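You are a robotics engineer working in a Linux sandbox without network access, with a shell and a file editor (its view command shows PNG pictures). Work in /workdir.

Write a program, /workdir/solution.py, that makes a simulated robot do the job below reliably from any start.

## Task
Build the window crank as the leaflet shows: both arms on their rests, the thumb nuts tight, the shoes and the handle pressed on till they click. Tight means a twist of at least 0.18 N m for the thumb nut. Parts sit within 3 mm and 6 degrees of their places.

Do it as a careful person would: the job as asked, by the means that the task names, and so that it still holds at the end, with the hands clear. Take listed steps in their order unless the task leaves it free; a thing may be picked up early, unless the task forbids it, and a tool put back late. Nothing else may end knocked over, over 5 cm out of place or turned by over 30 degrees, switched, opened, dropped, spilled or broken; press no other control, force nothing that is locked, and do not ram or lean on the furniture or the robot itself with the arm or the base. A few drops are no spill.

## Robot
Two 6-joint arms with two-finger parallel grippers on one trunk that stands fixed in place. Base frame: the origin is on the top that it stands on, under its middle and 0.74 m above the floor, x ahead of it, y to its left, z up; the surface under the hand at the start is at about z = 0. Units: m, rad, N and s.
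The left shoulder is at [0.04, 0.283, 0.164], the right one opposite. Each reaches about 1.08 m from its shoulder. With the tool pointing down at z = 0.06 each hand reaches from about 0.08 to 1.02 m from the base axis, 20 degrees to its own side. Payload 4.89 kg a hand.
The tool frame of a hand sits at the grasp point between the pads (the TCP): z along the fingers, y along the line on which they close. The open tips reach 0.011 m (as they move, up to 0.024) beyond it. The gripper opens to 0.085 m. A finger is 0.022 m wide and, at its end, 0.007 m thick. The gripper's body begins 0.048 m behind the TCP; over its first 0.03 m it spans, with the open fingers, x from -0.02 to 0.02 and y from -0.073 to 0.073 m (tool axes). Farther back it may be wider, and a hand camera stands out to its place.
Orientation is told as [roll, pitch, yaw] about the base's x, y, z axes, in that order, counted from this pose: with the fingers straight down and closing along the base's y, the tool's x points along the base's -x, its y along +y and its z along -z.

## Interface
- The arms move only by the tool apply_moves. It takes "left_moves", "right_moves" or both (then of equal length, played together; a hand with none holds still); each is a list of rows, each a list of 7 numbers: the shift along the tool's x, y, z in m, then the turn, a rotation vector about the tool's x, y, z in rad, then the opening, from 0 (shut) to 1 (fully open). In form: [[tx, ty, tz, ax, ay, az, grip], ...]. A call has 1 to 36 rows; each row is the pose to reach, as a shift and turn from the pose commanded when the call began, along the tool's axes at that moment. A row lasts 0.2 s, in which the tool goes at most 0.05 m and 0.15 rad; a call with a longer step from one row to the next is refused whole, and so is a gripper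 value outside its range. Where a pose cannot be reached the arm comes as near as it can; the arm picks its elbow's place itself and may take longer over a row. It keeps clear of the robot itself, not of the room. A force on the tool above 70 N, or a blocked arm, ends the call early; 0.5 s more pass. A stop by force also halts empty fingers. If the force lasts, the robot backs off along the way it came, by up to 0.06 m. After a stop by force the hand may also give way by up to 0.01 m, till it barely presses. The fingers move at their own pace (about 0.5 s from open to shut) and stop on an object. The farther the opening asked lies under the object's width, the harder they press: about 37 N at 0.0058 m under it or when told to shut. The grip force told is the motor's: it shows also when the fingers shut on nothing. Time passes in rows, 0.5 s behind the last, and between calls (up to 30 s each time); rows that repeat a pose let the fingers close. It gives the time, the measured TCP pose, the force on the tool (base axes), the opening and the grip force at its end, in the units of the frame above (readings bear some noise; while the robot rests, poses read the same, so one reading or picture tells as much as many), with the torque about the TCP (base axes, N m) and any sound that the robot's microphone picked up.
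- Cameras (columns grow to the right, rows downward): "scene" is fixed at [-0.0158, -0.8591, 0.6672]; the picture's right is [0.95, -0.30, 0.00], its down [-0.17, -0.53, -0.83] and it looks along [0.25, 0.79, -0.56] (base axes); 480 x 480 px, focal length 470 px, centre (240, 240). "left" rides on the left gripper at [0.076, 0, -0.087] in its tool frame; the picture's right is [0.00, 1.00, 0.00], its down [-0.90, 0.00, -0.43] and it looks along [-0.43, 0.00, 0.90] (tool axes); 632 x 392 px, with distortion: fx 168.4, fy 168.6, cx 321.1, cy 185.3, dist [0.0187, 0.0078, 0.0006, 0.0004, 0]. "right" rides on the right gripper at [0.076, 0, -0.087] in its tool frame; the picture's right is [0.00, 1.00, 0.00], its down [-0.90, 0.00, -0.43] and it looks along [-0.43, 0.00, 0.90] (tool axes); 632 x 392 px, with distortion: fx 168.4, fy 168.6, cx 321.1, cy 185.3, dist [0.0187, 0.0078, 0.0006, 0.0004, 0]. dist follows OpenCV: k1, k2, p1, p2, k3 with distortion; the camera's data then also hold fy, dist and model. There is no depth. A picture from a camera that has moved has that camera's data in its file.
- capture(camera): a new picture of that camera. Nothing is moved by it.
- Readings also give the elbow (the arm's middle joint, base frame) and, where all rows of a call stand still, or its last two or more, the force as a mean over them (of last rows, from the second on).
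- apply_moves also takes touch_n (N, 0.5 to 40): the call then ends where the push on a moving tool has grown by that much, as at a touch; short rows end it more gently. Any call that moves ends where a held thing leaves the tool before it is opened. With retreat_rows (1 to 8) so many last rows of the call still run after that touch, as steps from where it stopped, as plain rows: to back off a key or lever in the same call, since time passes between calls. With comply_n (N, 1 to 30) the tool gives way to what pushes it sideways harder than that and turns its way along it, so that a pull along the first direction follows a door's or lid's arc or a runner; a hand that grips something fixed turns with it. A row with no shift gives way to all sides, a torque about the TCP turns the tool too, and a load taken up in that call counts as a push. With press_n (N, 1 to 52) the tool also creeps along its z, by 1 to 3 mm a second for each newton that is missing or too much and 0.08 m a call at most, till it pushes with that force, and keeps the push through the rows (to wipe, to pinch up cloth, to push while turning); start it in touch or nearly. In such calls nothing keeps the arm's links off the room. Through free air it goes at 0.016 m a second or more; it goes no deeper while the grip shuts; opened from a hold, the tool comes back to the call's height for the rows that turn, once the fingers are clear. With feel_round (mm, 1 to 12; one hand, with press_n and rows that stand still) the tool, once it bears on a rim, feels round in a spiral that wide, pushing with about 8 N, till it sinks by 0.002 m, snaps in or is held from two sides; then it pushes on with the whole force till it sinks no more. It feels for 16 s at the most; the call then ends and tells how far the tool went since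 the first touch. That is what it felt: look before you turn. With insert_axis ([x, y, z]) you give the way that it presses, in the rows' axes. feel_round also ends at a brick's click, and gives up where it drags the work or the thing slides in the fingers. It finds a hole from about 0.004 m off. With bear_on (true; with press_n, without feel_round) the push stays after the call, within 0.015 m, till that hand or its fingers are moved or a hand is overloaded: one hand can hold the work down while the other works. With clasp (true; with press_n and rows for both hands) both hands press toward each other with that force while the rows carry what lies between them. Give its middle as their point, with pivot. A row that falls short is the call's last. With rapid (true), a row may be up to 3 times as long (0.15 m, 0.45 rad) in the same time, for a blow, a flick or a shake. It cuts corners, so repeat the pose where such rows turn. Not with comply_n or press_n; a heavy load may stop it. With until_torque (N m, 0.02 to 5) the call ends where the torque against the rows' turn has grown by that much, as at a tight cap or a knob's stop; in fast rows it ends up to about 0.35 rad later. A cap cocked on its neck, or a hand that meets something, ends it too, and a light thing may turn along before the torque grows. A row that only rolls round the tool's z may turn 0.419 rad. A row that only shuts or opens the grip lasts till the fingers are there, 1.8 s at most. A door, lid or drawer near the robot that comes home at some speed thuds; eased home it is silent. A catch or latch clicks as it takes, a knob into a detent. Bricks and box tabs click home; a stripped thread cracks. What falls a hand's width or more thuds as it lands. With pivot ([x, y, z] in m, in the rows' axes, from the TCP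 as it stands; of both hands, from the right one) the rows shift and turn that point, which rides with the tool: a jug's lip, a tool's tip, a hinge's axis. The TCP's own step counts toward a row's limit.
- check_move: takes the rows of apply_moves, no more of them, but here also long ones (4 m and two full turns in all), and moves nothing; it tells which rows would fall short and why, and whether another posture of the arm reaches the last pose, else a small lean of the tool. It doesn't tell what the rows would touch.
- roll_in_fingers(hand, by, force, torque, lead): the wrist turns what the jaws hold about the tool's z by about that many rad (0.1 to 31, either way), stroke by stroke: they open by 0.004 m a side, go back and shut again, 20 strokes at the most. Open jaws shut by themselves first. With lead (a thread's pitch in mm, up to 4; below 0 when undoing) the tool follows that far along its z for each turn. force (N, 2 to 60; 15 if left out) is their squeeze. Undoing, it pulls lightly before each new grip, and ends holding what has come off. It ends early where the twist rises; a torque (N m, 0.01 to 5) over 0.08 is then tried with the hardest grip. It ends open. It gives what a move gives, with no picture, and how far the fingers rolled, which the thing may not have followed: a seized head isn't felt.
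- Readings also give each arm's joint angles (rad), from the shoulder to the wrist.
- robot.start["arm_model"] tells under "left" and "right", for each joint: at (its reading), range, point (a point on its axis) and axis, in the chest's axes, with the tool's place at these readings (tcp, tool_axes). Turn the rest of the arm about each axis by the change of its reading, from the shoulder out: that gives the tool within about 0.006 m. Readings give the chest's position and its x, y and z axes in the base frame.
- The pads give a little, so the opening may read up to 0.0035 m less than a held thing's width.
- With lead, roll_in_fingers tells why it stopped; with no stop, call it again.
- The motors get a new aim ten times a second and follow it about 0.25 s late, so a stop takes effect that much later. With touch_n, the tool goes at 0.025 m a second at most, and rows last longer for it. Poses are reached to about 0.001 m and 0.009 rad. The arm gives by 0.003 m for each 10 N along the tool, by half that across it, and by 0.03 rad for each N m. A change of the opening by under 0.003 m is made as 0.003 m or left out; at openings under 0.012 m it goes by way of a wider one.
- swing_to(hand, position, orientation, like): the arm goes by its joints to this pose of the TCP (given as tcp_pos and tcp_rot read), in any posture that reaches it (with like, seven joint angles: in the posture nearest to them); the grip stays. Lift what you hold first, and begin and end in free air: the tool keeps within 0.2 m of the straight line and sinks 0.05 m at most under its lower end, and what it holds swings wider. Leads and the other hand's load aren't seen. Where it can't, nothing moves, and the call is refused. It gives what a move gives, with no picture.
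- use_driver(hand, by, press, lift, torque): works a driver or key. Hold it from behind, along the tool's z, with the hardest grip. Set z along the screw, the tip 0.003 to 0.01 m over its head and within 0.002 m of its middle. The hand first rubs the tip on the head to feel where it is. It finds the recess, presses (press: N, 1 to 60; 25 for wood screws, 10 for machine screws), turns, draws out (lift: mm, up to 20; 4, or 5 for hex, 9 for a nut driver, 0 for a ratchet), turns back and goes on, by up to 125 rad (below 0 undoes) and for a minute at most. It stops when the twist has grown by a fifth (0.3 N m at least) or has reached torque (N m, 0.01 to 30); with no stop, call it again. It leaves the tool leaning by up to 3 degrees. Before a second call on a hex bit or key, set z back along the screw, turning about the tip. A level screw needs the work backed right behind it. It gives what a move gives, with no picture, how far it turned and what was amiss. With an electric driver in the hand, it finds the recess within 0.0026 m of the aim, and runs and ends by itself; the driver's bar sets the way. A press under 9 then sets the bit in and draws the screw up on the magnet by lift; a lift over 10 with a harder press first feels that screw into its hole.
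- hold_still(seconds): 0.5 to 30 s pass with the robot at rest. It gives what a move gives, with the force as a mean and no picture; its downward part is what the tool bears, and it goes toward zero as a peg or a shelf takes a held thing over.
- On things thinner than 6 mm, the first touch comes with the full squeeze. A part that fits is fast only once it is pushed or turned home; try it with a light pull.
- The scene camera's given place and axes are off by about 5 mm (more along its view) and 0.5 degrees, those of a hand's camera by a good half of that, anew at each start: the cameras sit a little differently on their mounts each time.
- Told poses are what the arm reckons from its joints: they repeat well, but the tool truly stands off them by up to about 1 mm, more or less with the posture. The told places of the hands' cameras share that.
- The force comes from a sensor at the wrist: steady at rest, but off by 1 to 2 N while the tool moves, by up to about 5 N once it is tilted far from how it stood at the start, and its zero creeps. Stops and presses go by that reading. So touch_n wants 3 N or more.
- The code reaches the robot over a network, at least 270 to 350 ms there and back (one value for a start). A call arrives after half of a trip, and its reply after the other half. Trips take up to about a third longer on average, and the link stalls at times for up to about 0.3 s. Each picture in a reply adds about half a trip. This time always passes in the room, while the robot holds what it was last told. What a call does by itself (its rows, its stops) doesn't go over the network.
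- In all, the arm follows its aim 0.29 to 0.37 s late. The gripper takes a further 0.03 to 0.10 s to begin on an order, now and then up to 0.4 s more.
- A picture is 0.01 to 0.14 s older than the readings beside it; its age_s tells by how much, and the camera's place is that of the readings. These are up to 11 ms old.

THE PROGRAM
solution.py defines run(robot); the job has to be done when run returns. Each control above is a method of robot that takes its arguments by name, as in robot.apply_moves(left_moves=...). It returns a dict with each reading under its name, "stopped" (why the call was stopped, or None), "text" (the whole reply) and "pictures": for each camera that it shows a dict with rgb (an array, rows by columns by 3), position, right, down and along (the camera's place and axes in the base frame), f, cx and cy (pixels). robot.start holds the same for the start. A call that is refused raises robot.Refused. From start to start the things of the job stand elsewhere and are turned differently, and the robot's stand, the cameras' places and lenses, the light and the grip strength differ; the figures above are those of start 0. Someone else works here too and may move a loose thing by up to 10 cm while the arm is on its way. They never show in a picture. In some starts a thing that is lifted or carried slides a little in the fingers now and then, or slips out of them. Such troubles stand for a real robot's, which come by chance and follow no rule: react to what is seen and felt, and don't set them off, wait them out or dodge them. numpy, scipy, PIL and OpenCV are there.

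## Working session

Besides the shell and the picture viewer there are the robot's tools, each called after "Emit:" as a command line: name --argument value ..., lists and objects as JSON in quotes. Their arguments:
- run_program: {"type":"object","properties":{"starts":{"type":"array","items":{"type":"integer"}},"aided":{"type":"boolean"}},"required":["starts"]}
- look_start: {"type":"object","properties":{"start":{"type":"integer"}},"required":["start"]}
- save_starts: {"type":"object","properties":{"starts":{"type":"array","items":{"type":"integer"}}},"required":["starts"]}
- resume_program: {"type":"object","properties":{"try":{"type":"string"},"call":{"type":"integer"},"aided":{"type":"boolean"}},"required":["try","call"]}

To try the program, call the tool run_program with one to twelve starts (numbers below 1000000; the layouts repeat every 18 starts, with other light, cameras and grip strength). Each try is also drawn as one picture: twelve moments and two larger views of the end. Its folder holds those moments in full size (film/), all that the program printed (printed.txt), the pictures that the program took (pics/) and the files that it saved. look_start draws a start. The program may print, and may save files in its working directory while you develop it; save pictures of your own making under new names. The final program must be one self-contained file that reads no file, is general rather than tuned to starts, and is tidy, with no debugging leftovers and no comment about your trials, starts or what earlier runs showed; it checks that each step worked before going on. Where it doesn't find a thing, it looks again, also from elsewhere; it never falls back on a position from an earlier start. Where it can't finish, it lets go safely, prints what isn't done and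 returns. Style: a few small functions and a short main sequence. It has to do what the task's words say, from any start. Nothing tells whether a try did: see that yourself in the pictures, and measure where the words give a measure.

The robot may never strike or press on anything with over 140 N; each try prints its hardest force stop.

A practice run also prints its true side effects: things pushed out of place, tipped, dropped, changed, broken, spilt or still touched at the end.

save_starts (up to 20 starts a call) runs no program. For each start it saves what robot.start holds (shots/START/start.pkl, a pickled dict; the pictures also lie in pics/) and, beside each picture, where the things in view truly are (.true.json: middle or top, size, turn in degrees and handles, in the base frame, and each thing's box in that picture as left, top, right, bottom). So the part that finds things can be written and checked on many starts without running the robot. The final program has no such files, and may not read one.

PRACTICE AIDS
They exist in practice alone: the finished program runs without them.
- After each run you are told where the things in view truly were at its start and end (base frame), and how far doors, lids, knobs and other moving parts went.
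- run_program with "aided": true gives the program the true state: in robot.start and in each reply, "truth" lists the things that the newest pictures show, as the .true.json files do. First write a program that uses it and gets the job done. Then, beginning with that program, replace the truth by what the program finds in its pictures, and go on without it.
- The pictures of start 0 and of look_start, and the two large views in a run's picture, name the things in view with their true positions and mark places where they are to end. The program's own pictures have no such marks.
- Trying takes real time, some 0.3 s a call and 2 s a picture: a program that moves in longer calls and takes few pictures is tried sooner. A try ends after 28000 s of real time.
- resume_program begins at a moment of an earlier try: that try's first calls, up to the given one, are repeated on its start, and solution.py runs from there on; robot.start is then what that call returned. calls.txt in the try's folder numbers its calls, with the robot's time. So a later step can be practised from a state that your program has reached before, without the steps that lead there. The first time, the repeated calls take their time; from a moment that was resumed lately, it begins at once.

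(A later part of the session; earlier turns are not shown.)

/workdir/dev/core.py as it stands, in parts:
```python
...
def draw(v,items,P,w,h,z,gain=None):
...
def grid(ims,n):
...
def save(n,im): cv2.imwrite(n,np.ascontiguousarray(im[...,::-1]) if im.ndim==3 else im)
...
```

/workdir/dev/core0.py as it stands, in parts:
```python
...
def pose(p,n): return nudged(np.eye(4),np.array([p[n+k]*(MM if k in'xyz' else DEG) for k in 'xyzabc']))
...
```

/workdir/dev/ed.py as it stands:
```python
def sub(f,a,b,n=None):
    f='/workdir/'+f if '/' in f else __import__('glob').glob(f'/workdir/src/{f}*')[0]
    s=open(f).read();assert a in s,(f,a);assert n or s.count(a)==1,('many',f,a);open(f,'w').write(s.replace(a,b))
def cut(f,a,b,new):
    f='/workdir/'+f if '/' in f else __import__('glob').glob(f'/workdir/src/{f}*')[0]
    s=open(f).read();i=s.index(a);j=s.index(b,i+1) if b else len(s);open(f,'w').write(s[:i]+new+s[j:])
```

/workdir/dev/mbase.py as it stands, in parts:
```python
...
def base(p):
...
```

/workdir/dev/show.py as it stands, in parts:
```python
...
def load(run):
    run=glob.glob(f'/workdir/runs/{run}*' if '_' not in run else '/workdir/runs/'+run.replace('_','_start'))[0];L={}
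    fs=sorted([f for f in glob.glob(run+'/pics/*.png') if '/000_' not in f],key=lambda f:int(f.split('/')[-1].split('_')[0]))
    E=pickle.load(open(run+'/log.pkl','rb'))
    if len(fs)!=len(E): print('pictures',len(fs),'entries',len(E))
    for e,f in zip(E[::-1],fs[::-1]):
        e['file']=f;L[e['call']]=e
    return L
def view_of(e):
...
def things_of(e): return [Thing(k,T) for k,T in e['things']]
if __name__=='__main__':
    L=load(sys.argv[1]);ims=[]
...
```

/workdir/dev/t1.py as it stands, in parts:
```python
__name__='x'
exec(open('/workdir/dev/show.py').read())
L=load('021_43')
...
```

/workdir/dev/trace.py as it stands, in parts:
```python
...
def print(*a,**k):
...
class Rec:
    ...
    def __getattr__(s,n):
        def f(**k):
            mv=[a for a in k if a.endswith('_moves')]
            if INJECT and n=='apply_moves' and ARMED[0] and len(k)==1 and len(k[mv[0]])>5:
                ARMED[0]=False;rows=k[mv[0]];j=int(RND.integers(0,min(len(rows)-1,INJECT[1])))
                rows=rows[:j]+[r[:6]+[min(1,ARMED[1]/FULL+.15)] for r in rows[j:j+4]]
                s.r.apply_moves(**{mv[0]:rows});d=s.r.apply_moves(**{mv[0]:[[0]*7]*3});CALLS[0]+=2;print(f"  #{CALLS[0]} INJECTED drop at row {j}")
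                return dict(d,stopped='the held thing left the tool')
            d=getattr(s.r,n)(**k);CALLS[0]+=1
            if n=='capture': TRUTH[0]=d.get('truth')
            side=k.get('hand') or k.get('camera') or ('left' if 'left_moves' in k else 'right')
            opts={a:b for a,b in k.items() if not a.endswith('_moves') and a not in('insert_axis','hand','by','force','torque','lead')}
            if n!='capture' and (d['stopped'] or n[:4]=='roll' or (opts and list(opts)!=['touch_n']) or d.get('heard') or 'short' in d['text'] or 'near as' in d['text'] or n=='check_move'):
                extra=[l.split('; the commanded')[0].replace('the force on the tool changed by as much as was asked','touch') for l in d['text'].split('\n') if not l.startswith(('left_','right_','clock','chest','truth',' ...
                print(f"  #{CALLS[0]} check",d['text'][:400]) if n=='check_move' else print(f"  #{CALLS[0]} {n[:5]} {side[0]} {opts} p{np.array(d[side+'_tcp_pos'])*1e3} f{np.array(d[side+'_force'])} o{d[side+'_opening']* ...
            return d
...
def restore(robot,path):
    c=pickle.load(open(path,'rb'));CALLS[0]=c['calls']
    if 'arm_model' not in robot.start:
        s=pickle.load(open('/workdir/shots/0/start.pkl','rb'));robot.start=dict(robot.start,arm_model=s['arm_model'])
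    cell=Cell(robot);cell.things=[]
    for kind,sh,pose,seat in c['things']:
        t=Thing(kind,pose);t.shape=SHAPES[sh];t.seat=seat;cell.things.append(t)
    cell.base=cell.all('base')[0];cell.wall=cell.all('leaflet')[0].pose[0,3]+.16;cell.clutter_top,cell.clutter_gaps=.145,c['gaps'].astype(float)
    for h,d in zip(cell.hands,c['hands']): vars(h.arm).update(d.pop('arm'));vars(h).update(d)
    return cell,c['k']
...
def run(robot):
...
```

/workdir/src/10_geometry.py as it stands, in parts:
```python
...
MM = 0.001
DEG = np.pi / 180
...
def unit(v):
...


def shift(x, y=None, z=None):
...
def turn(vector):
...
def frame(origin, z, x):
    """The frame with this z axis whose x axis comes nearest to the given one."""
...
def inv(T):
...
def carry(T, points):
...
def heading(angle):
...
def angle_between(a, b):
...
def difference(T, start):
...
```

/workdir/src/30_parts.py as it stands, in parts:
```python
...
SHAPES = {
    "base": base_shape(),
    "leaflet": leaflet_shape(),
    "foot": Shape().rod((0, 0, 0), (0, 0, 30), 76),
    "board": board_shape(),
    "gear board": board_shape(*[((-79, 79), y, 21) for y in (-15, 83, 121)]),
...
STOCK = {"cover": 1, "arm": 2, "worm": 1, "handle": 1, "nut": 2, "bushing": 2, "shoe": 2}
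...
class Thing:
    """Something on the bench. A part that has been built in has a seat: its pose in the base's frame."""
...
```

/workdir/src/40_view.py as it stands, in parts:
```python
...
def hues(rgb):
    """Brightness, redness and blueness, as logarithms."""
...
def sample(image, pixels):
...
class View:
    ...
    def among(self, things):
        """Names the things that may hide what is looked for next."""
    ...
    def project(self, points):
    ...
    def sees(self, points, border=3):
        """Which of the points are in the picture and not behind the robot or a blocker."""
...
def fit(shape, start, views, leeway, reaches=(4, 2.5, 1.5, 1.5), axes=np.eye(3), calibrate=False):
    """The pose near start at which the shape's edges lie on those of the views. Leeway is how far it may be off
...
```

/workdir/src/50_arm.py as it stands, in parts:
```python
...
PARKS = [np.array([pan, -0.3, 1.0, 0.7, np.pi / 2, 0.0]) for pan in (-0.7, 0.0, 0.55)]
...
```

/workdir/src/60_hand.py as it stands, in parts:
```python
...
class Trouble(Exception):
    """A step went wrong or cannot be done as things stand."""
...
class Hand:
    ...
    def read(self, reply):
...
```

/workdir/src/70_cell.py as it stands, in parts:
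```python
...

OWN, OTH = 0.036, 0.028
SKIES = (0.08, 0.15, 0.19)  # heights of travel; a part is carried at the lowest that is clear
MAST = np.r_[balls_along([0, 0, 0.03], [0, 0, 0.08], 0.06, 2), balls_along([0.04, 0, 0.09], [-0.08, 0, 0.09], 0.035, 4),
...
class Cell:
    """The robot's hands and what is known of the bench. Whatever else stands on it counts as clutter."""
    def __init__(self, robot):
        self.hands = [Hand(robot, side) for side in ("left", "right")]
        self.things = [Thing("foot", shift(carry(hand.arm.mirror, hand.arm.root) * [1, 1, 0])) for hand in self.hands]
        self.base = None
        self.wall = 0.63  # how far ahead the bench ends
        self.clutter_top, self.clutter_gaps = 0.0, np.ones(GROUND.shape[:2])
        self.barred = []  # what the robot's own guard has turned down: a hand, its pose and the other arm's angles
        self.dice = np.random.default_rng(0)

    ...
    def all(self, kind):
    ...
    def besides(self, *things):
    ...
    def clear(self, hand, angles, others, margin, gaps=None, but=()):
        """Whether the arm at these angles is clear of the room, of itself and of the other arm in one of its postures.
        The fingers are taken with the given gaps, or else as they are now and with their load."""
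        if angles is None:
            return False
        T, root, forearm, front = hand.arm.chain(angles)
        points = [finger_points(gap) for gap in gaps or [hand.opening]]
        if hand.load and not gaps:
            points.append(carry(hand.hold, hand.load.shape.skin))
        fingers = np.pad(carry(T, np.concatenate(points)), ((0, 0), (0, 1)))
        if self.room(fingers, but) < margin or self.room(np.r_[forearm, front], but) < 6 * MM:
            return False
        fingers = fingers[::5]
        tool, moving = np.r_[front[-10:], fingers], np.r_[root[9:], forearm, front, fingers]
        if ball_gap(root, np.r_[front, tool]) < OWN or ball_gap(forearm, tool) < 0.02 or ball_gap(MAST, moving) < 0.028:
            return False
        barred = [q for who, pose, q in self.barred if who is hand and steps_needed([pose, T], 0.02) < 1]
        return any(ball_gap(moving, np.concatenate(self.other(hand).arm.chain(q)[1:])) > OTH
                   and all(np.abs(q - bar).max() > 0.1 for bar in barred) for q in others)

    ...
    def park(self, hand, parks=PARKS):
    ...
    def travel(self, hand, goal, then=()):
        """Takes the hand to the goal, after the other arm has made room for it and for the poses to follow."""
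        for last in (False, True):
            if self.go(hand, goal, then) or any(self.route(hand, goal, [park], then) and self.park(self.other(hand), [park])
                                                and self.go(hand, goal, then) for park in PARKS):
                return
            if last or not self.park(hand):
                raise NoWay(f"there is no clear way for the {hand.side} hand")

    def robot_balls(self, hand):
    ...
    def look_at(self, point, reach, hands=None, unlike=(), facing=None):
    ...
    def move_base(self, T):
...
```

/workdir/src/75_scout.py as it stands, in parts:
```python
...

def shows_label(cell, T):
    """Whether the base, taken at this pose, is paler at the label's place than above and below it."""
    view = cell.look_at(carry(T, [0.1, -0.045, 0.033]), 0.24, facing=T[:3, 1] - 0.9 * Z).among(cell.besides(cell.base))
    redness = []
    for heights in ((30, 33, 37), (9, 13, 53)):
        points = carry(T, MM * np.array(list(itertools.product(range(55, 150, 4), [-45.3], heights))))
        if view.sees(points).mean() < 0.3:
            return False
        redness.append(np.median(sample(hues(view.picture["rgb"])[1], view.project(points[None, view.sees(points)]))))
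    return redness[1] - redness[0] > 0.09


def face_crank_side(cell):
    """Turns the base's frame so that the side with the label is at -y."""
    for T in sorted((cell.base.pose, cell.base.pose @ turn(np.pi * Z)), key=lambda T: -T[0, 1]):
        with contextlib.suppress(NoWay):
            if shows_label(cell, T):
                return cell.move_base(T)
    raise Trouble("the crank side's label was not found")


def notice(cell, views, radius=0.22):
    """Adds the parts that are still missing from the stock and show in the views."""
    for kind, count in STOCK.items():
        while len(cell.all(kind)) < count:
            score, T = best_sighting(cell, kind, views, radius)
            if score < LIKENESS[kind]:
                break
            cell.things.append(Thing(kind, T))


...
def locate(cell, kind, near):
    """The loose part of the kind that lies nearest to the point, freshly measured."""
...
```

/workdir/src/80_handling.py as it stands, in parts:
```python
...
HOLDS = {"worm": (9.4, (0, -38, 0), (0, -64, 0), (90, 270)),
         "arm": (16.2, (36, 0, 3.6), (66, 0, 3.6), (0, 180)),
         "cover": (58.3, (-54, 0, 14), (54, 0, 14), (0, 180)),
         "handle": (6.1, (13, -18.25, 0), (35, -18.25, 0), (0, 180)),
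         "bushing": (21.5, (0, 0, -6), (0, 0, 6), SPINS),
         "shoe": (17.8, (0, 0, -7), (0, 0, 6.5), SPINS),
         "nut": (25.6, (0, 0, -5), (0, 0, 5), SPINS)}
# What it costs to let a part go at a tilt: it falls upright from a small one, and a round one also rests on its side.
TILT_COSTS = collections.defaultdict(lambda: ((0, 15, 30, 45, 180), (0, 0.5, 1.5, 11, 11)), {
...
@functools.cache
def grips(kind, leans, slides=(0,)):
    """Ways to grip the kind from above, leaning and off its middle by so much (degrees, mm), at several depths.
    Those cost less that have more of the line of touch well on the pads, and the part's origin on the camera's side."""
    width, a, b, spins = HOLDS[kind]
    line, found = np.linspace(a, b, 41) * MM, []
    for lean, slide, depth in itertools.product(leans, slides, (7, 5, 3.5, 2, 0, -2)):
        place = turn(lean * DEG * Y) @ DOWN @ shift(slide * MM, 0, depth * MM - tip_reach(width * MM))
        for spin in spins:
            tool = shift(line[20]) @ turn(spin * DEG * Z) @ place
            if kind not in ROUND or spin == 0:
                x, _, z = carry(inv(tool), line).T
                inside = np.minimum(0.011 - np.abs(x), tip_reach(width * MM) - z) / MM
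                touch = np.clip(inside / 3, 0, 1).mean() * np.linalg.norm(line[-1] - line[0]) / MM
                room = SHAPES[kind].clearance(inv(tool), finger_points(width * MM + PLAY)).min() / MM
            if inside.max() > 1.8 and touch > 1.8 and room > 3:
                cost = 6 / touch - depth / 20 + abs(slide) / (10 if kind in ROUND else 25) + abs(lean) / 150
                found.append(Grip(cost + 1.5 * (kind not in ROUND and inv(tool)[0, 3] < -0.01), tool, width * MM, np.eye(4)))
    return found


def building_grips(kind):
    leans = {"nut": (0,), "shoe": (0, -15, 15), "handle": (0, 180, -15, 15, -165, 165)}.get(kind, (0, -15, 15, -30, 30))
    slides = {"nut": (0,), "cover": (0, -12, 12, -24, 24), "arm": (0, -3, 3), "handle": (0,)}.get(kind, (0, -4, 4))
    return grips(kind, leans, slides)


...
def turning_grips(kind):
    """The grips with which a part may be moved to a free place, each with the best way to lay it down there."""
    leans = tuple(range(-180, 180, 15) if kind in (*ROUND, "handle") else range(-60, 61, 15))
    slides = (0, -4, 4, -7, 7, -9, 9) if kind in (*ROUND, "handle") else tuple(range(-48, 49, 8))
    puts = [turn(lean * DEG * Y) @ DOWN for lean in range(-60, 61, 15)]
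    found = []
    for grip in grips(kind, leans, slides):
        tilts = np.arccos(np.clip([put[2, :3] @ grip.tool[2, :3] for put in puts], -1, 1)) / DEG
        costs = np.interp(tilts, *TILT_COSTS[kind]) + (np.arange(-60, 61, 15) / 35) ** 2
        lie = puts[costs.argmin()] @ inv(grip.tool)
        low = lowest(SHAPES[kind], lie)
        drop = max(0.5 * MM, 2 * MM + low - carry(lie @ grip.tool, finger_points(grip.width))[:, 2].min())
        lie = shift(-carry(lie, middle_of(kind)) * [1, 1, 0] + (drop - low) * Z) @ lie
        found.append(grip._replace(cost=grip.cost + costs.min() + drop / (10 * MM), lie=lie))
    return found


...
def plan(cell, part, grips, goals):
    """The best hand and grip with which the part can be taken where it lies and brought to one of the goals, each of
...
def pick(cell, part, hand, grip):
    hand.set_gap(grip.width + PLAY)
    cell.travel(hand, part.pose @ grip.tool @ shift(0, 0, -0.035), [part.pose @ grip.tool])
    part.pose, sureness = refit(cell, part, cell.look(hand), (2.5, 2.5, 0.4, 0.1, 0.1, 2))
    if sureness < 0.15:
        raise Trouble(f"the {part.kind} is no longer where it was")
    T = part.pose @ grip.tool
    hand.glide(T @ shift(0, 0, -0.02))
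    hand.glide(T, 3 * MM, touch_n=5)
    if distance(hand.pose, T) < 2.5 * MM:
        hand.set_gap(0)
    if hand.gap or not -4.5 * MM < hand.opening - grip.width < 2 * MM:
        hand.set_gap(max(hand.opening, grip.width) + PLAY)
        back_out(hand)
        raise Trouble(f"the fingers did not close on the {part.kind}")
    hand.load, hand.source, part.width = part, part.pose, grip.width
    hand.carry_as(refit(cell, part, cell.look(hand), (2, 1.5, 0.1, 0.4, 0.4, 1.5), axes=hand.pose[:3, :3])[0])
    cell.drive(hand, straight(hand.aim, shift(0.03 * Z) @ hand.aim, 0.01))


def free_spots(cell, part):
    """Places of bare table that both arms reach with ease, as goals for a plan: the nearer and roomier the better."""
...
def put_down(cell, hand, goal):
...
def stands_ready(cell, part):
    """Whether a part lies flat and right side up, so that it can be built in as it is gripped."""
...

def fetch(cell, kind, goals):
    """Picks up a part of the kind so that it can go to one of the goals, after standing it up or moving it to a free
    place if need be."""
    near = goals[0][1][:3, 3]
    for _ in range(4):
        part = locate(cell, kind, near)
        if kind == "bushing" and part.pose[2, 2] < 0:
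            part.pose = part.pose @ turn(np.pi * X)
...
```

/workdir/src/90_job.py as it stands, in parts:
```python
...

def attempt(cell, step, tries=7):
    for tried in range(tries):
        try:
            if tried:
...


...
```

```bash
cd /workdir; python3 - <<'E'
exec(open('dev/ed.py').read())
sub('70','OWN, OTH = 0.036, 0.028\n','BERTH = 0.038  # a distance from the robot itself at which its own guard has nothing against an arm\n')
sub('70','< OWN or','< self.berth or')
sub('70','> OTH\n','> self.berth\n')
sub('70',"        self.barred = []  #","        self.berth = BERTH\n        self.barred = []  #")
sub('70',"""            if last or not self.park(hand):
                raise""","""            if last or not self.park(hand):
                self.barred += [(hand, goal, park) for park in PARKS]
                raise""")
sub('70',"what the robot's own guard has turned down: a hand, its pose and the other arm's angles","what has proved impossible: a hand, its pose and the other arm's angles")
sub('80',"[part.pose @ grip.tool])\n","[shift(z * Z) @ part.pose @ grip.tool for z in (0, 0.03, 0.06)])\n")
cut('80','def fetch(',None,'''def take(cell, part, grips, goals):
    """Picks the part up by the best plan for which there is a way. Returns that plan, if there is one."""
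    for _ in range(10):
        way = plan(cell, part, grips, goals)
        with contextlib.suppress(NoWay):
            if way:
                pick(cell, part, way.hand, way.grip)
            return way
    return None


def fetch(cell, kind, goals):
    """Picks up a part of the kind so that it can go to one of the goals, after standing it up or moving it to a free
    place if need be. For a part that is out of reach otherwise, the arms may come nearer to the robot itself."""
    near = goals[0][1][:3, 3]
    for _ in range(6):
        part = locate(cell, kind, near)
        if kind == "bushing" and part.pose[2, 2] < 0:
            part.pose = part.pose @ turn(np.pi * X)
        way = stands_ready(cell, part) and take(cell, part, building_grips(kind), goals)
        if way:
            return way
        way = take(cell, part, turning_grips(kind), free_spots(cell, part))
        if way:
            put_down(cell, way.hand, way.goal)
        elif cell.berth > 0.02:
            cell.berth -= 0.012
        else:
            raise Trouble(f"the {kind} lies where no hand can take it")
        near = part.middle
    raise Trouble(f"the {kind} could not be stood up")


''')
sub('90',"def attempt(cell, step, tries=7):\n","def attempt(cell, step, tries=7):\n    cell.berth, cell.barred = BERTH, []\n")
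sub('dev/trace.py',"or n=='check_move'):","):")
sub('dev/trace.py',"if n!='capture' and (d['stopped']","if n=='check_move':\n                if 'fall short' in d['text']: print(f\"  #{CALLS[0]} check\",re.sub(r'(, \\d+)+','',d['text'])[:150])\n            elif n!='capture' and (d['stopped']")
E
tail -n 22 runs/025_start69/trace.txt | cut -c1-200; ./py dev/show.py 025_69 $(grep "inspect handle" runs/025_start69/trace.txt | head -1 | sed 's/ #\([0-9]*\).*/\1 \1:200/')
```

```text
 #500 notice 1s han[ 170 -386]
 #504 inspect handle True [ 192.4 -359.5   18.3] tilt0 2s ERR[ 0.5 -0.2 -0.7] t90/0
  plan handle 0s None
  plan handle 0s None
Trouble: the handle lies where no hand can take it
 #512 inspect handle False [ 192.4 -359.5   18.3] tilt0 1s ERR[ 0.5 -0.2 -0.7] t90/0
 #514 notice 1s han[ 170 -386]
 #518 inspect handle False [ 193.1 -359.4   18. ] tilt0 1s ERR[ 1.  0. -1.] t90/0
 #520 notice 1s han[ 170 -386]
 #524 inspect handle True [ 192.1 -359.5   17.9] tilt0 2s ERR[ 0.2 -0.2 -1.1] t90/0
  plan handle 0s None
  plan handle 0s None
Trouble: the handle lies where no hand can take it
Traceback (most recent call last):
  File "solution.py", line 1769, in run
    print(name);attempt(cell,step)
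                ~~~~~~~^^^^^^^^^^^
  File "solution.py", line 1648, in attempt
    raise Trouble(f"it failed {tries} times")
<run_path>.Trouble: it failed 7 times

cpu 122 calls 524
```

View /tmp/a.png

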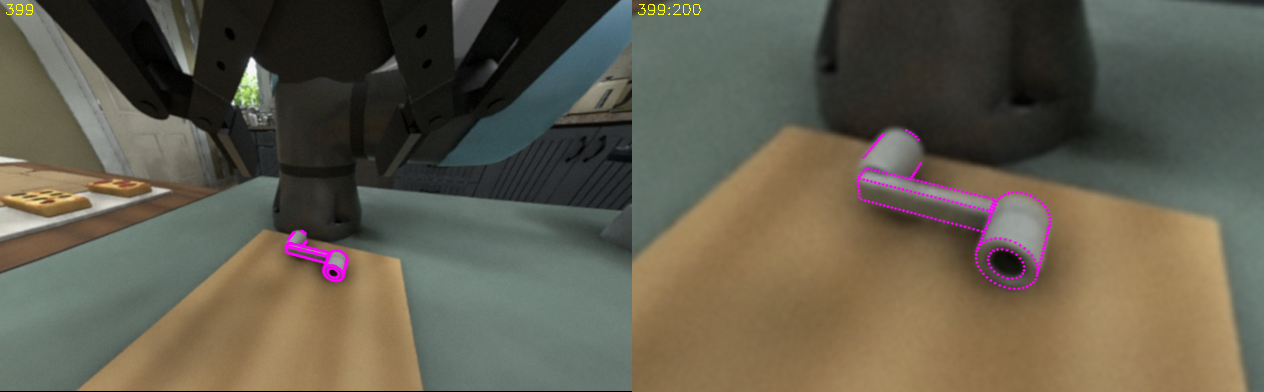

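```bash
cd /workdir; python3 - <<'E'
exec(open('dev/ed.py').read())
sub('80','''# What it costs to let a part go''','''OTHER_HOLDS = {"handle": [(18.7, (0, 0, 0), (0, -13, 0), (90, 270)), (18.9, (53, -28, 0), (53, -43, 0), (90, 270))],
               "worm": [(15.6, (0, -24, 0), (0, 24, 0), (90, 270))]}  # good only for moving a part aside
# What it costs to let a part go''')
sub('80','def grips(kind, leans, slides=(0,)):','def grips(kind, hold, leans, slides):')
sub('80','width, a, b, spins = HOLDS[kind]','width, a, b, spins = hold')
sub('80','return grips(kind, leans, slides)','return grips(kind, HOLDS[kind], leans, slides)')
sub('80','    for grip in grips(kind, leans, slides):','    for grip in (grip for hold in [HOLDS[kind], *OTHER_HOLDS.get(kind, ())] for grip in grips(kind, hold, leans, slides)):')
E
cat > dev/ck.py <<'E'
exec(open('/workdir/dev/show.py').read().split("if __name__")[0])
def world(run,k):
    p=glob.glob('/workdir/runs/'+run.replace('_','_start'))[0];c=pickle.load(open(f'{p}/ck{k}.pkl','rb'))
    cell=Cell(types.SimpleNamespace(start=pickle.load(open('/workdir/shots/0/start.pkl','rb'))));cell.things=[]
    for kind,sh,pose,seat in c['things']:
        t=Thing(kind,pose);t.shape=SHAPES[sh];t.seat=seat;cell.things.append(t)
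    cell.base=cell.all('base')[0];cell.wall=cell.all('leaflet')[0].pose[0,3]+.16;cell.clutter_top,cell.clutter_gaps=.145,c['gaps'].astype(float)
    for h,d in zip(cell.hands,c['hands']): vars(h.arm).update(d.pop('arm'));vars(h).update(d)
    return cell
lean=lambda T:angle_between(T[:3,2],-Z)/DEG
def truth(e):
    t=e.get('truth')
    while isinstance(t,dict): t=t.get('things') or list(t.values())[0]
    return t or []
E
cat > /tmp/t.py <<'E'
exec(open('/workdir/dev/ck.py').read())
cell=world('025_69',15);part=cell.all('handle')[0];L=load('025_69');part.pose=L[399]['fits'][-1][1]
hanging = frame([0, -0.052, 0.08], X, -Z)
goals=[(0,cell.base.pose@hanging @ turn(roll * DEG * Y)) for roll in (-90, 90, -75, 75, -60, 60)]
for cell.berth in (.038,.026,.014):
    t=time.time();a=plan(cell,part,building_grips('handle'),goals);w=plan(cell,part,turning_grips('handle'),free_spots(cell,part))
    print(cell.berth,a and a.hand.side,w and (w.hand.side,w.grip.width,w.grip.cost,lean(part.pose@w.grip.tool),w.goal[:3,3]),time.time()-t)
print([(k,len(turning_grips(k))) for k in STOCK])
E
./py /tmp/t.py
```

```text
0.038 None ('left', 0.0187, np.float64(1.298444424486417), np.float64(14.999999999999995), array([ 0.2, -0.1,  0. ])) 1.2156765460968018
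0.026 None ('left', 0.0187, np.float64(1.298444424486417), np.float64(14.999999999999995), array([ 0.2, -0.1,  0. ])) 0.4491391181945801
0.014 None ('left', 0.0187, np.float64(1.298444424486417), np.float64(14.999999999999995), array([ 0.2, -0.1,  0. ])) 0.45824646949768066
[('cover', 780), ('arm', 356), ('worm', 790), ('handle', 1562), ('nut', 18672), ('bushing', 20064), ('shoe', 20544)]
```

```bash
cd /workdir; cat > /tmp/t.py <<'E'
exec(open('/workdir/dev/ck.py').read())
ims=[]
for r in('025_67','025_71'):
    L=load(r);cs=sorted(L);sel=[c for c in cs if len(L[c]['things'])>2][:4];print(r,cs[:12],sel)
    for c in sel[:3]:
        e=L[c];v=view_of(e);im=draw(v,[(SHAPES[k],T) for k,T in e['things'] if k=='base'],carry(v.camera,[-.03,.06,1]),632,392,1);cv2.putText(im,f'{r} {c}',(4,14),0,.5,(255,255,0));ims.append(im)
        print(c,v.eye,dict(e['things'])['base'][:3,3])
save('/tmp/a.png',grid(ims,3))
E
./py /tmp/t.py
```

```text
025_67 [4, 6, 8, 11, 13, 15, 20, 22, 26, 28, 30, 33] [20, 22, 26, 28]
20 [ 0.2 -0.3  0.2] [ 0.3 -0.3  0. ]
22 [ 0.5 -0.2  0.2] [ 0.3 -0.3  0. ]
26 [0.3 0.1 0.4] [ 0.3 -0.3  0. ]
025_71 [4, 6, 8, 11, 13, 15, 18, 20, 25, 27, 29, 32] [18, 20, 25, 27]
18 [0.1 0.1 0.2] [0.3 0.  0. ]
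20 [0.5 0.  0.2] [0.3 0.  0. ]
25 [0.3 0.1 0.4] [0.3 0.  0. ]
```

View /tmp/a.png

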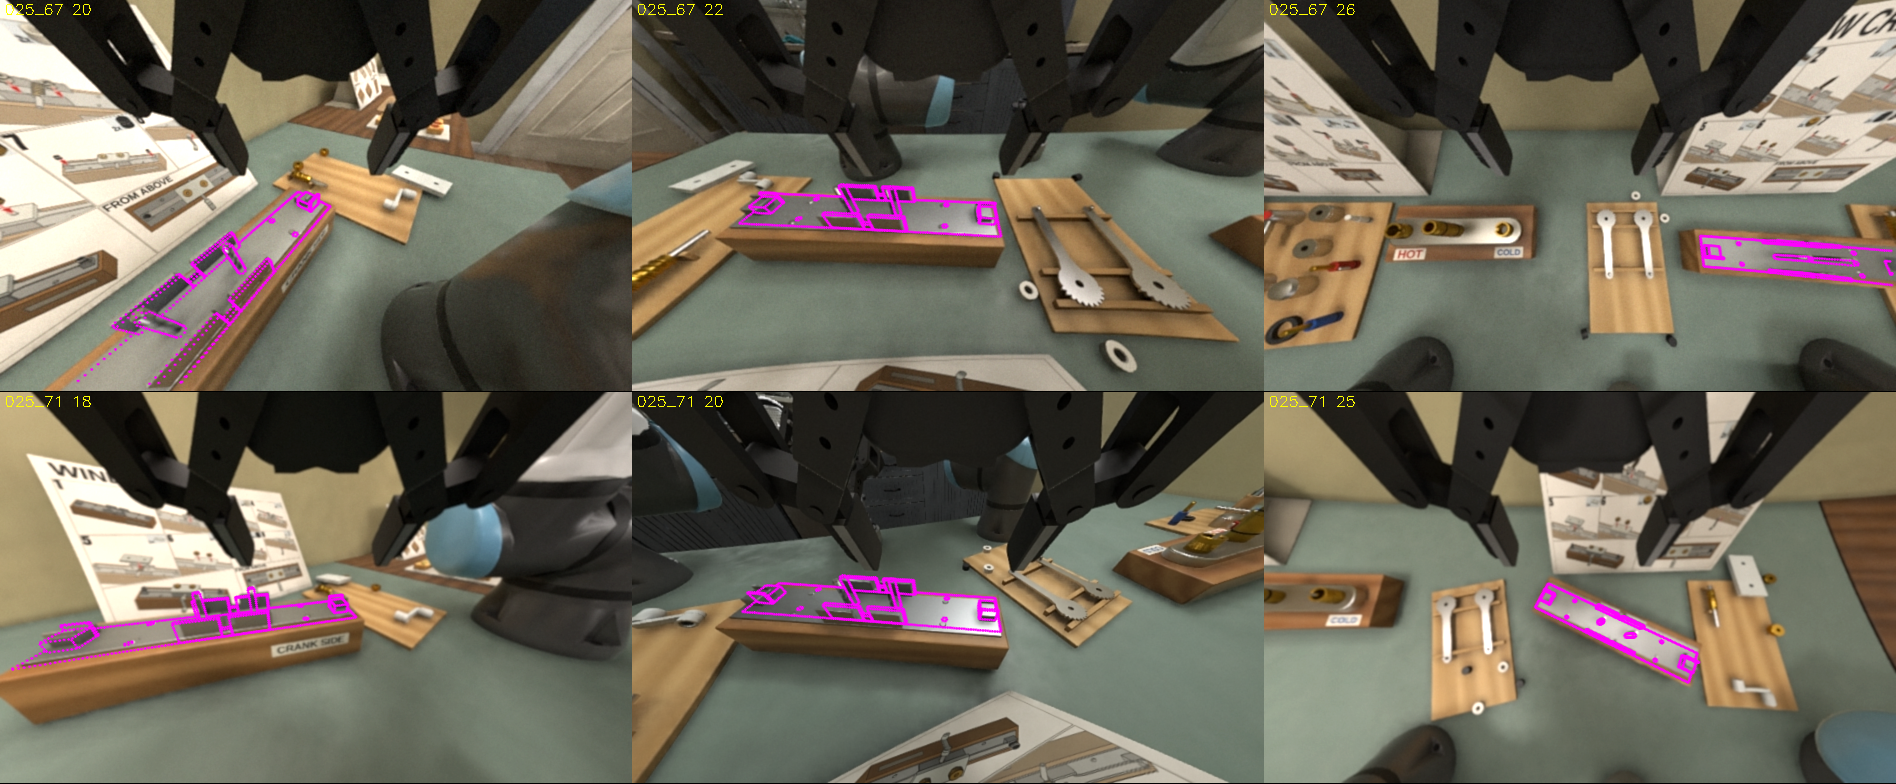

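```bash
cd /workdir; cat > /tmp/t.py <<'E'
exec(open('/workdir/dev/ck.py').read())
def old(view,T):
    redness = []
    for heights in ((30, 33, 37), (9, 13, 53)):
        points = carry(T, MM * np.array(list(itertools.product(range(55, 150, 4), [-45.3], heights))))
        if view.sees(points).mean() < 0.3: return -9
        redness.append(np.median(sample(hues(view.picture["rgb"])[1], view.project(points[None, view.sees(points)]))))
    return redness[1] - redness[0]
def face(view,T):
    g=np.stack(np.meshgrid(np.arange(0,180,1.),[-45.3],np.arange(62,0,-1.),indexing='ij'),-1)[:,0].transpose(1,0,2)*MM
    return sample(view.picture['rgb'],view.project(carry(T,g)))
ims=[]
for s in range(54,72):
    L=load(('023_%d' if s<60 else '025_%d')%s);cs=sorted(L);sel=[c for c in cs if len(L[c]['things'])>2][:3];o=[]
    b=[t for e in L.values() for t in truth(e) if 'base' in t['name']][0]
    for c in sel[:2]:
        e=L[c];v=view_of(e).among([t for t in things_of(e) if t.kind!='base']);T=dict(e['things'])['base']
        if carry(inv(T),v.eye)[1]>0: T=T@turn(np.pi*Z)
        lab=T[:3,0]@heading(b['yaw']*DEG)>0
        U=fit(SHAPES['base'],T,[v],(4,4,2,.1,.1,1),(5,3,2,1.5))
        o.append(f"{'LAB' if lab else '---'} face{unit(carry(inv(T),v.eye)-[.1,-.045,.033])[1]:.2f} {old(v,T):.2f}>{old(v,U):.2f} d{difference(U,T)[:3]*1e3}")
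        if c==sel[0]: ims+=[face(v,T),face(v,U)]
    print(s,*o,sep=' | ')
save('/tmp/a.png',cv2.resize(grid(ims,6),None,fx=1.3,fy=1.3))
E
./py /tmp/t.py
```

```text
54 | LAB face-0.75 0.25>0.25 d[ 0.3 -0.6 -2.1] | LAB face0.04 0.03>0.03 d[0.  2.3 0.5]
55 | LAB face-0.75 0.26>0.26 d[-0.1 -3.1 -1.1] | LAB face0.04 0.05>0.03 d[ 1.2 -0.5  3. ]
56 | LAB face-0.75 0.25>0.25 d[ 0.3 -2.1 -0.3] | LAB face0.05 0.06>0.03 d[ 2.8 -2.8 -5.2]
57 | LAB face-0.74 0.26>0.26 d[-0.5  0.5 -1.9] | LAB face0.01 0.00>0.01 d[-1.2  0.6 -0.9]
58 | LAB face-0.69 0.26>0.26 d[ 0.4  1.2 -0.4] | LAB face0.00 0.01>0.00 d[ 0.8  1.1 -0.5]
59 | --- face-0.75 -0.03>-0.03 d[ 2.1 -5.6 -0.7] | LAB face-0.67 0.24>0.25 d[ 0.1 -4.  -0.9]
60 | LAB face-0.75 0.25>0.26 d[ 0.7 -2.2 -0.6] | LAB face0.05 0.00>0.03 d[ 5.7 -1.2 -2.2]
61 | LAB face-0.75 0.27>0.26 d[-1.5 -2.5  1.2] | LAB face0.05 0.01>0.03 d[ 0.1 -3.3 -2. ]
62 | LAB face-0.75 0.25>0.26 d[ 3.9  5.5 -1.6] | LAB face0.05 -0.00>0.02 d[-2.5  5.   1.7]
63 | --- face-0.74 -0.03>-0.03 d[ 1.6  0.5 -0.8] | LAB face-0.74 0.24>0.25 d[-3.8 -3.5 -2.4]
64 | LAB face-0.75 0.25>0.25 d[-0.4 -1.1 -0.9] | LAB face0.03 0.01>0.02 d[ 3.  -4.7 -1.8]
65 | LAB face-0.75 0.25>0.25 d[-0.6 -2.6  1.9] | LAB face0.05 0.01>0.03 d[ 0.8 -2.2  0.1]
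66 | LAB face-0.75 0.26>0.26 d[-1.1 -3.4  0.3] | LAB face0.05 0.07>0.03 d[ 1.4 -2.6 -6.4]
67 | LAB face-0.26 -0.21>0.10 d[ 3.4 -0.3  1.9] | --- face-0.48 -0.04>-0.04 d[ 1.4 -4.9 -0.5]
68 | LAB face-0.74 0.26>0.25 d[-2.8  0.1  1.8] | LAB face0.06 -0.01>0.03 d[-0.8 -1.3  6.4]
69 | LAB face-0.75 0.25>0.24 d[-0.9 -2.1 -0.7] | LAB face0.05 -0.00>0.02 d[-1.6 -4.4  0.1]
70 | LAB face-0.75 0.25>0.25 d[-0.8 -1.1  0.7] | LAB face0.04 0.06>0.03 d[ 1.6 -4.6 -2.9]
71 | LAB face-0.72 0.00>0.25 d[-0.2 -4.3  2.7] | --- face-0.47 -0.01>-0.03 d[ 2.3 -1.5 -1.9]
```

View /tmp/a.png

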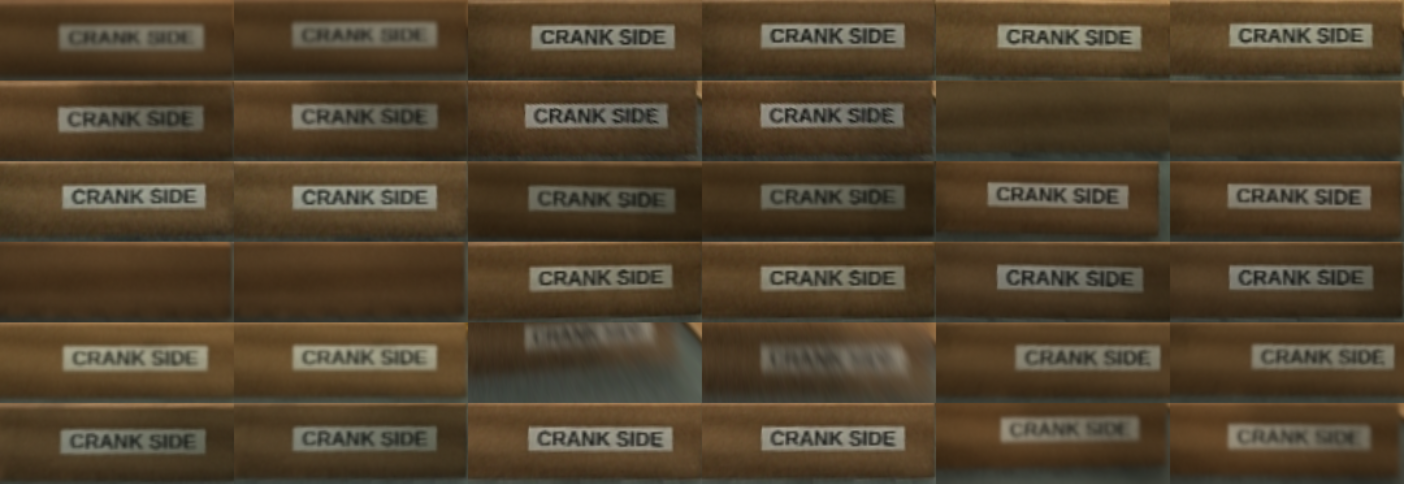

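```bash
cd /workdir; python3 - <<'E'
exec(open('dev/ed.py').read())
cut('75','def shows_label','def notice','''def shows_label(view, T):
    """Whether the view shows the base, taken at about this pose, paler at the label's place than above and below it."""
    T = fit(SHAPES["base"], T, [view], (4, 4, 2, 0.1, 0.1, 1), (5, 3, 2, 1.5))
    points = carry(T, MM * np.array([(x, -45.3, z) for z in range(9, 60, 3) for x in range(55, 150, 4)]))
    redness = np.median(sample(hues(view.picture["rgb"])[1], view.project(points.reshape(17, -1, 3))), axis=1)
    return view.sees(points).mean() > 0.6 and (np.minimum(redness[:-10], redness[10:]) - redness[5:-5]).max() > 0.09


def face_crank_side(cell):
    """Turns the base's frame so that the side with the label is at -y."""
    sides = sorted((cell.base.pose, cell.base.pose @ turn(np.pi * Z)), key=lambda T: -T[0, 1])
    for (reach, slant), T in itertools.product(((0.22, 0), (0.15, 0.6), (0.15, -0.6)), sides):
        with contextlib.suppress(NoWay):
            view = cell.look_at(carry(T, [0.1, -0.045, 0.033]), reach, facing=T[:3, :3] @ [slant, 1, -0.9])
            if shows_label(view.among(cell.besides(cell.base)), T):
                return cell.move_base(T)
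    raise Trouble("the crank side's label was not found")


''')
E
cat > /tmp/t.py <<'E'
exec(open('/workdir/dev/ck.py').read())
src=open('/workdir/src/75_scout.py').read();src=src[src.index('def shows_label'):src.index('def face_crank')].replace('> 0.6 and',',').replace('> 0.09','');exec(src)
for s in range(54,72):
    L=load(('023_%d' if s<60 else '025_%d')%s);cs=sorted(L);sel=[c for c in cs if len(L[c]['things'])>2][:3];o=[]
    b=[t for e in L.values() for t in truth(e) if 'base' in t['name']][0]
    for c in cs[6:22]:
        e=L[c]
        if len(e['things'])<3: continue
        v=view_of(e).among([t for t in things_of(e) if t.kind!='base']);T=dict(e['things'])['base']
        if carry(inv(T),v.eye)[1]>0: T=T@turn(np.pi*Z)
        lab=T[:3,0]@heading(b['yaw']*DEG)>0;f=-unit(carry(inv(T),v.eye)-[.1,-.045,.033])[1]
        if f>.15:
            a,r=shows_label(v,T)
            if a>.6: o.append(f"{'L' if lab else '-'}{f:.1f}:{r:.2f}")
    print(s,*o)
E
./py /tmp/t.py
```

```text
54 L0.7:0.23 L0.3:0.14 L0.4:0.16
55 L0.8:0.25 L0.2:0.05 -0.2:-0.03
56 L0.7:0.25 L0.2:0.01 L0.3:0.17
57 L0.7:0.25 L0.2:0.21 -0.2:-0.01 L0.5:0.22 -0.3:-0.02
58 L0.7:0.26 L0.2:0.15
59 -0.7:-0.01 L0.7:0.24 -0.2:0.00
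60 L0.7:0.25 L0.2:0.13 L0.2:0.11
61 L0.7:0.26 L0.3:0.17
62 L0.7:0.26 L0.2:0.09
63 -0.7:-0.01 L0.7:0.24 -0.3:-0.01 L0.2:0.13 -0.5:-0.01 -0.7:-0.01 -0.2:-0.01
64 L0.7:0.25 L0.2:0.16 L0.3:0.16
65 L0.7:0.25 L0.2:0.11 L0.2:0.10 L0.4:0.21
66 L0.8:0.25 L0.2:0.05 L0.4:0.19
67 L0.3:0.11 -0.5:-0.02 L0.3:0.11 -0.5:-0.01
68 L0.7:0.25 L0.2:0.09 L0.5:0.21
69 L0.7:0.24 -0.2:-0.02 L0.2:0.03 L0.5:0.21
70 L0.7:0.26 L0.2:0.17 L0.3:0.14
71 L0.7:0.25 -0.5:0.00 L0.2:0.04 -0.2:-0.02 L0.7:0.25 -0.5:0.00 L0.2:0.06
```

```bash
cd /workdir; sed -i 's/redness\[5:-5\]).max() > 0.09/redness[5:-5]).max() > 0.07/' src/75_scout.py; sed -n '/== step 15/,$p' runs/025_start61/trace.txt | head -24 | cut -c1-230; echo; sed -n '/== step 1 /,$p' runs/025_start68/trace.txt | head -64 | cut -c1-230
```

```text
== step 15 at call 430
handle
 #436 inspect handle True [ 242.1 -358.8   18.3] tilt0 2s ERR[ 0.   0.6 -0.7] t90/0
  plan handle 0s left cost0.3 lean15/0 goal[298.6 -79.5  80.3] tilt15
  #439 refit handle d[-0.3 -0.2  0. ] r[-0.   0.   0.3] s0.58 ERR[-0.1  0.3 -0.7] t90/0
  #443 refit handle held d[-0.3 -0.7 -0. ] r[-0.1 -0.  -0.5] s0.47 ERR[ 0.  -0.6  0.6] t89/0
  #444 picked o6.8
  #446 refit base d[-1.1 -1.3  0.3] r[ 0.  -0.  -0.5] s0.39 ERR[-0.6  0.2  0.4] t0/0
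  #446 HOLD handle x23 d[ 0.6 -0.   0.5] r[-0.4  2.3  0.2] ev12>13 ERR[-0.  -0.8  1.3] t89/17 1s
  #446 refit worm held d[-1.3  2.  -0.1] r[ 0.1 -0.  -1.1] s0.38 ERR[-1.9  0.3  0.4] t90/0
  #452 apply l {'touch_n': 5} p[ 268.9 -102.2   96.3] f[ 0.  -0.3 -0.3] o6.8 stopped in row 8 (left hand): touch
  #453 apply l {'press_n': 8, 'feel_round': 4} p[ 282.1 -102.8   95.5] f[-1.8 -0.8  0.4] o7.2 the left tool went since the first touch: [0.013, 0.0, -0.0009] | stopped in row 2 (left hand): it sank and bears again, or is held from
   short 1.5
   0.2:5:7.2   0.5:10:7.2   1.7:14:7.2  #457 apply l {} p[ 285.4 -103.1   97. ] f[-16.5  -3.3   4.8] o7.2 heard: snap
   3.3:17:7.2
  #461 refit base d[0.2 0.2 0.1] r[ 0.  -0.  -0.2] s0.40 ERR[-1.4  0.4  0.5] t0/0
   sits handle [ 2.2 -0.9  0.8] [-0.3  4.2  0.4] 0.30
  #464 refit base d[ 0.9 -0.6  0.2] r[ 0.  -0.   0.7] s0.65 ERR[-0.6 -0.2  0.7] t0/0
   sits handle [ 1.1 -1.5 -0.5] [-0.1  3.4  0.5] 0.31
  #466 refit base d[-1.4  0.7 -0.4] r[ 0.  -0.  -0.2] s0.40 ERR[-2.   0.5  0.3] t0/0
   sits handle [ 2.   0.  -0.4] [-0.   3.1  0.8] 0.28
Trouble: the handle is not on its seat
 #472 inspect handle False [299.  -77.9  80.3] tilt90 1s ERR[-1.   5.7  0.7] t90/90
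 #474 notice 1s

== step 1 at call 43
worm
 #47 inspect worm True [ 419.9 -235.    24.6] tilt0 2s ERR[-0.3 -0.3 -0.4] t90/0
  plan worm 0s left cost-0.0 lean0/0 goal[393.8  43.9  80.1] tilt0
  #51 refit worm d[ 0.4 -0.5 -0.4] r[-0.  -0.  -2.7] s0.38 ERR[ 0.1 -0.1 -0.8] t90/0
  #55 refit worm held d[0.3 0.3 0. ] r[-0.   0.5  0.4] s0.36 ERR[0.4 0.3 0.9] t90/0
  #56 picked o9.5
  #58 refit base d[-0.3  0.2 -0.3] r[-0.  0.  0.] s0.35 ERR[-2.4 14.1 -0.4] t0/0
  #58 HOLD worm x51 d[-0.7  0.1  0.8] r[ 0.  -2.6 -0.3] ev-15>1 ERR[-0.3  0.4  3.1] t89/3 1s
  #64 apply l {'touch_n': 5} p[342.3  36.6 111.6] f[-0.1 -0.1  0.9] o9.5 stopped in row 12 (left hand): touch
  #65 apply l {'press_n': 8, 'feel_round': 4} p[343.1  37.  111. ] f[-1.7  2.8  7.8] o9.5 the left tool went since the first touch: [0.0006, 0.0002, -0.0006]
  #66 apply l {'touch_n': 8} p[342.9  36.6 105.4] f[-0.2  0.1 -1.1] o9.5 stopped in row 6 (left hand): touch
   short 6.7
Trouble: the worm does not go down to its seat
  #68 HOLD worm x48 d[-2.4 -2.   1.6] r[ 0.  -3.8 -0. ] ev-54>5 ERR[-1.6 -1.6 17. ] t104/4 1s
 #79 inspect worm True [ 421.2 -235.2   24.7] tilt0 2s ERR[-0.  -0.4 -0.3] t90/0
  plan worm 0s left cost0.1 lean0/0 goal[393.8  43.1  79.8] tilt0
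  #82 refit worm d[-0.3  0.1 -0.5] r[ 0.  -0.   0.5] s0.38 ERR[-0.3 -0.4 -0.8] t90/0
  #86 refit worm held d[0.6 0.2 0. ] r[-0.   0.5  0.3] s0.32 ERR[0.2 0.5 1. ] t90/1
  #87 picked o9.5
  #89 refit base d[-0.1  0.6 -0. ] r[-0.  0.  0.] s0.37 ERR[-2.3 13.8 -0.4] t0/0
  #89 HOLD worm x51 d[-0.7  0.1  0.7] r[ 0.  -1.3  0.3] ev-11>6 ERR[0.  0.5 2.2] t90/1 1s
  #95 apply l {'touch_n': 5} p[342.6  35.6 114.1] f[0.2 0.2 0.3] o9.5 stopped in row 11 (left hand): touch
  #96 apply l {'press_n': 8, 'feel_round': 4} p[336.8  37.3 112.1] f[ 8.2 -3.9  6.3] o9.5 the left tool went since the first touch: [-0.006, 0.0019, -0.0021]
  #97 apply l {'touch_n': 8} p[337.8  37.5 109.6] f[1.8 0.6 1. ] o9.5 stopped in row 6 (left hand): touch
   short 8.7
Trouble: the worm does not go down to its seat
  #99 HOLD worm x50 d[-0.3 -1.7  0.9] r[ -0.  -10.3   0.1] ev-39>-3 ERR[-1.  -1.4 17.1] t103/8 1s
 #110 inspect worm True [ 419.4 -235.1   24.6] tilt0 2s ERR[ 0.2  0.4 -0.4] t90/0
  plan worm 0s right cost0.1 lean0/0 goal[393.7  42.5  79.7] tilt0
  #115 refit worm d[-0.5 -0.1 -0.2] r[-0.  -0.   1.5] s0.45 ERR[-0.3 -0.1 -0.6] t90/0
  #119 refit worm held d[-0.   0.9  0. ] r[-0.   0.1  0.1] s0.39 ERR[-0.3  0.9  0.7] t90/0
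  #120 picked o9.5
  #122 refit base d[0.2 0.9 0.1] r[-0.  0.  0.] s0.40 ERR[-2.3 10.  -0.1] t0/0
  #122 HOLD worm x51 d[-0.2  0.2  0.6] r[ 0.  -1.2 -0.4] ev6>19 ERR[-0.3  0.6  1.6] t90/1 1s
  #128 apply r {'touch_n': 5} p[343.2  32.3 114.5] f[-0.8  0.2  0.6] o9.5 stopped in row 11 (right hand): touch
  #129 apply r {'press_n': 8, 'feel_round': 4} p[340.7  32.4 113.1] f[6.7 4.2 9. ] o9.5 the right tool went since the first touch: [-0.0027, 0.0002, -0.001]
  #130 apply r {'touch_n': 8} p[340.6  32.  108. ] f[-1.1 -0.4 -0.8] o9.5 stopped in row 7 (right hand): touch
   short 7.4
Trouble: the worm does not go down to its seat
  #132 HOLD worm x50 d[ 0.6 -0.2 -0.9] r[ 0.  15.4  0. ] ev-51>-13 ERR[-0.9  1.   1.9] t105/17 1s
 #143 inspect worm True [ 418.7 -235.9   24.8] tilt0 2s ERR[-0.5 -1.  -0.2] t90/0
  plan worm 0s left cost0.1 lean0/0 goal[394.3  40.1  79.8] tilt0
  #148 refit worm d[ 0.6 -0.  -0.2] r[ 0.  -0.  -0.5] s0.38 ERR[ 0.1 -0.9 -0.4] t90/0
  #152 refit worm held d[0.6 0.1 0.1] r[-0.   0.6  0.3] s0.30 ERR[-0.2  1.   0.6] t90/1
  #153 picked o9.5
  #155 refit base d[-0.4  0.3 -0.2] r[-0.  0.  0.] s0.40 ERR[-1.  10.4 -0.6] t0/0
  #155 HOLD worm x52 d[ 0.3 -0.1  1. ] r[ 0.  -3.1 -0.2] ev-17>9 ERR[0.  0.7 3.8] t89/3 1s
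  #161 apply l {'touch_n': 5} p[342.3  32.2 114. ] f[0.1 0.2 0.5] o9.5 stopped in row 13 (left hand): touch
  #162 apply l {'press_n': 8, 'feel_round': 4} p[343.1  23.1  95.9] f[-0.5 -0.2  0.7] o9.5 the left tool went since the first touch: [0.001, -0.0091, -0.0176] | stopped in row 2 (left hand): it sank and bears again, or is held fro
   short -3.3
  #166 refit base d[-0.2  0.2  0. ] r[-0.  0. -0.] s0.45 ERR[-1.2 10.5 -0.6] t0/0
   sits worm [-0.1 -1.4  0.9] [0.4 0.  2.5] 0.26
  #169 refit base d[-0.1 -0.9  0. ] r[-0.  0. -0.] s0.26 ERR[-1.3  9.6 -0.5] t0/0
   sits worm [-1.  -1.1  1.5] [-0.5 -0.   2.6] 0.22
  #171 refit base d[ 0.7 -2.6  0.3] r[-0. -0. -0.] s0.38 ERR[-0.5  6.9 -0.2] t0/0
   sits worm [-0.2  0.8 -0.3] [ 0.7 -0.  -0.1] 0.24
Trouble: the worm is not on its seat
 #177 inspect worm False [394.5  36.9  79.9] tilt0 1s ERR[-1.5  6.6 -0.1] t90/0
 #179 notice 1s arm[374 370] arm[374 280] bus[336 430] bus[174 390] sho[270 424] sho[218 218] cov[ 418 -380] han[ 218 -286] nut[ 326 -374] nut[ 266 -384]
 #181 notice 1s arm[374 370] arm[374 280] bus[336 430] bus[174 390] sho[270 424] sho[218 218] cov[ 418 -380] han[ 218 -286] nut[ 326 -374] nut[ 266 -384]
 #183 notice 1s arm[374 370] arm[374 280] bus[336 430] bus[174 390] sho[270 424] sho[218 218] cov[ 418 -380] han[ 218 -286] nut[ 326 -374] nut[ 266 -384]
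 #185 notice 1s arm[374 370] arm[374 280] bus[336 430] bus[174 390] sho[270 424] sho[218 218] cov[ 418 -380] han[ 218 -286] nut[ 326 -374] nut[ 266 -384]
 #188 notice 1s arm[374 370] arm[374 280] bus[336 430] bus[174 390] sho[270 424] sho[218 218] cov[ 418 -380] han[ 218 -286] nut[ 326 -374] nut[ 266 -384]
```

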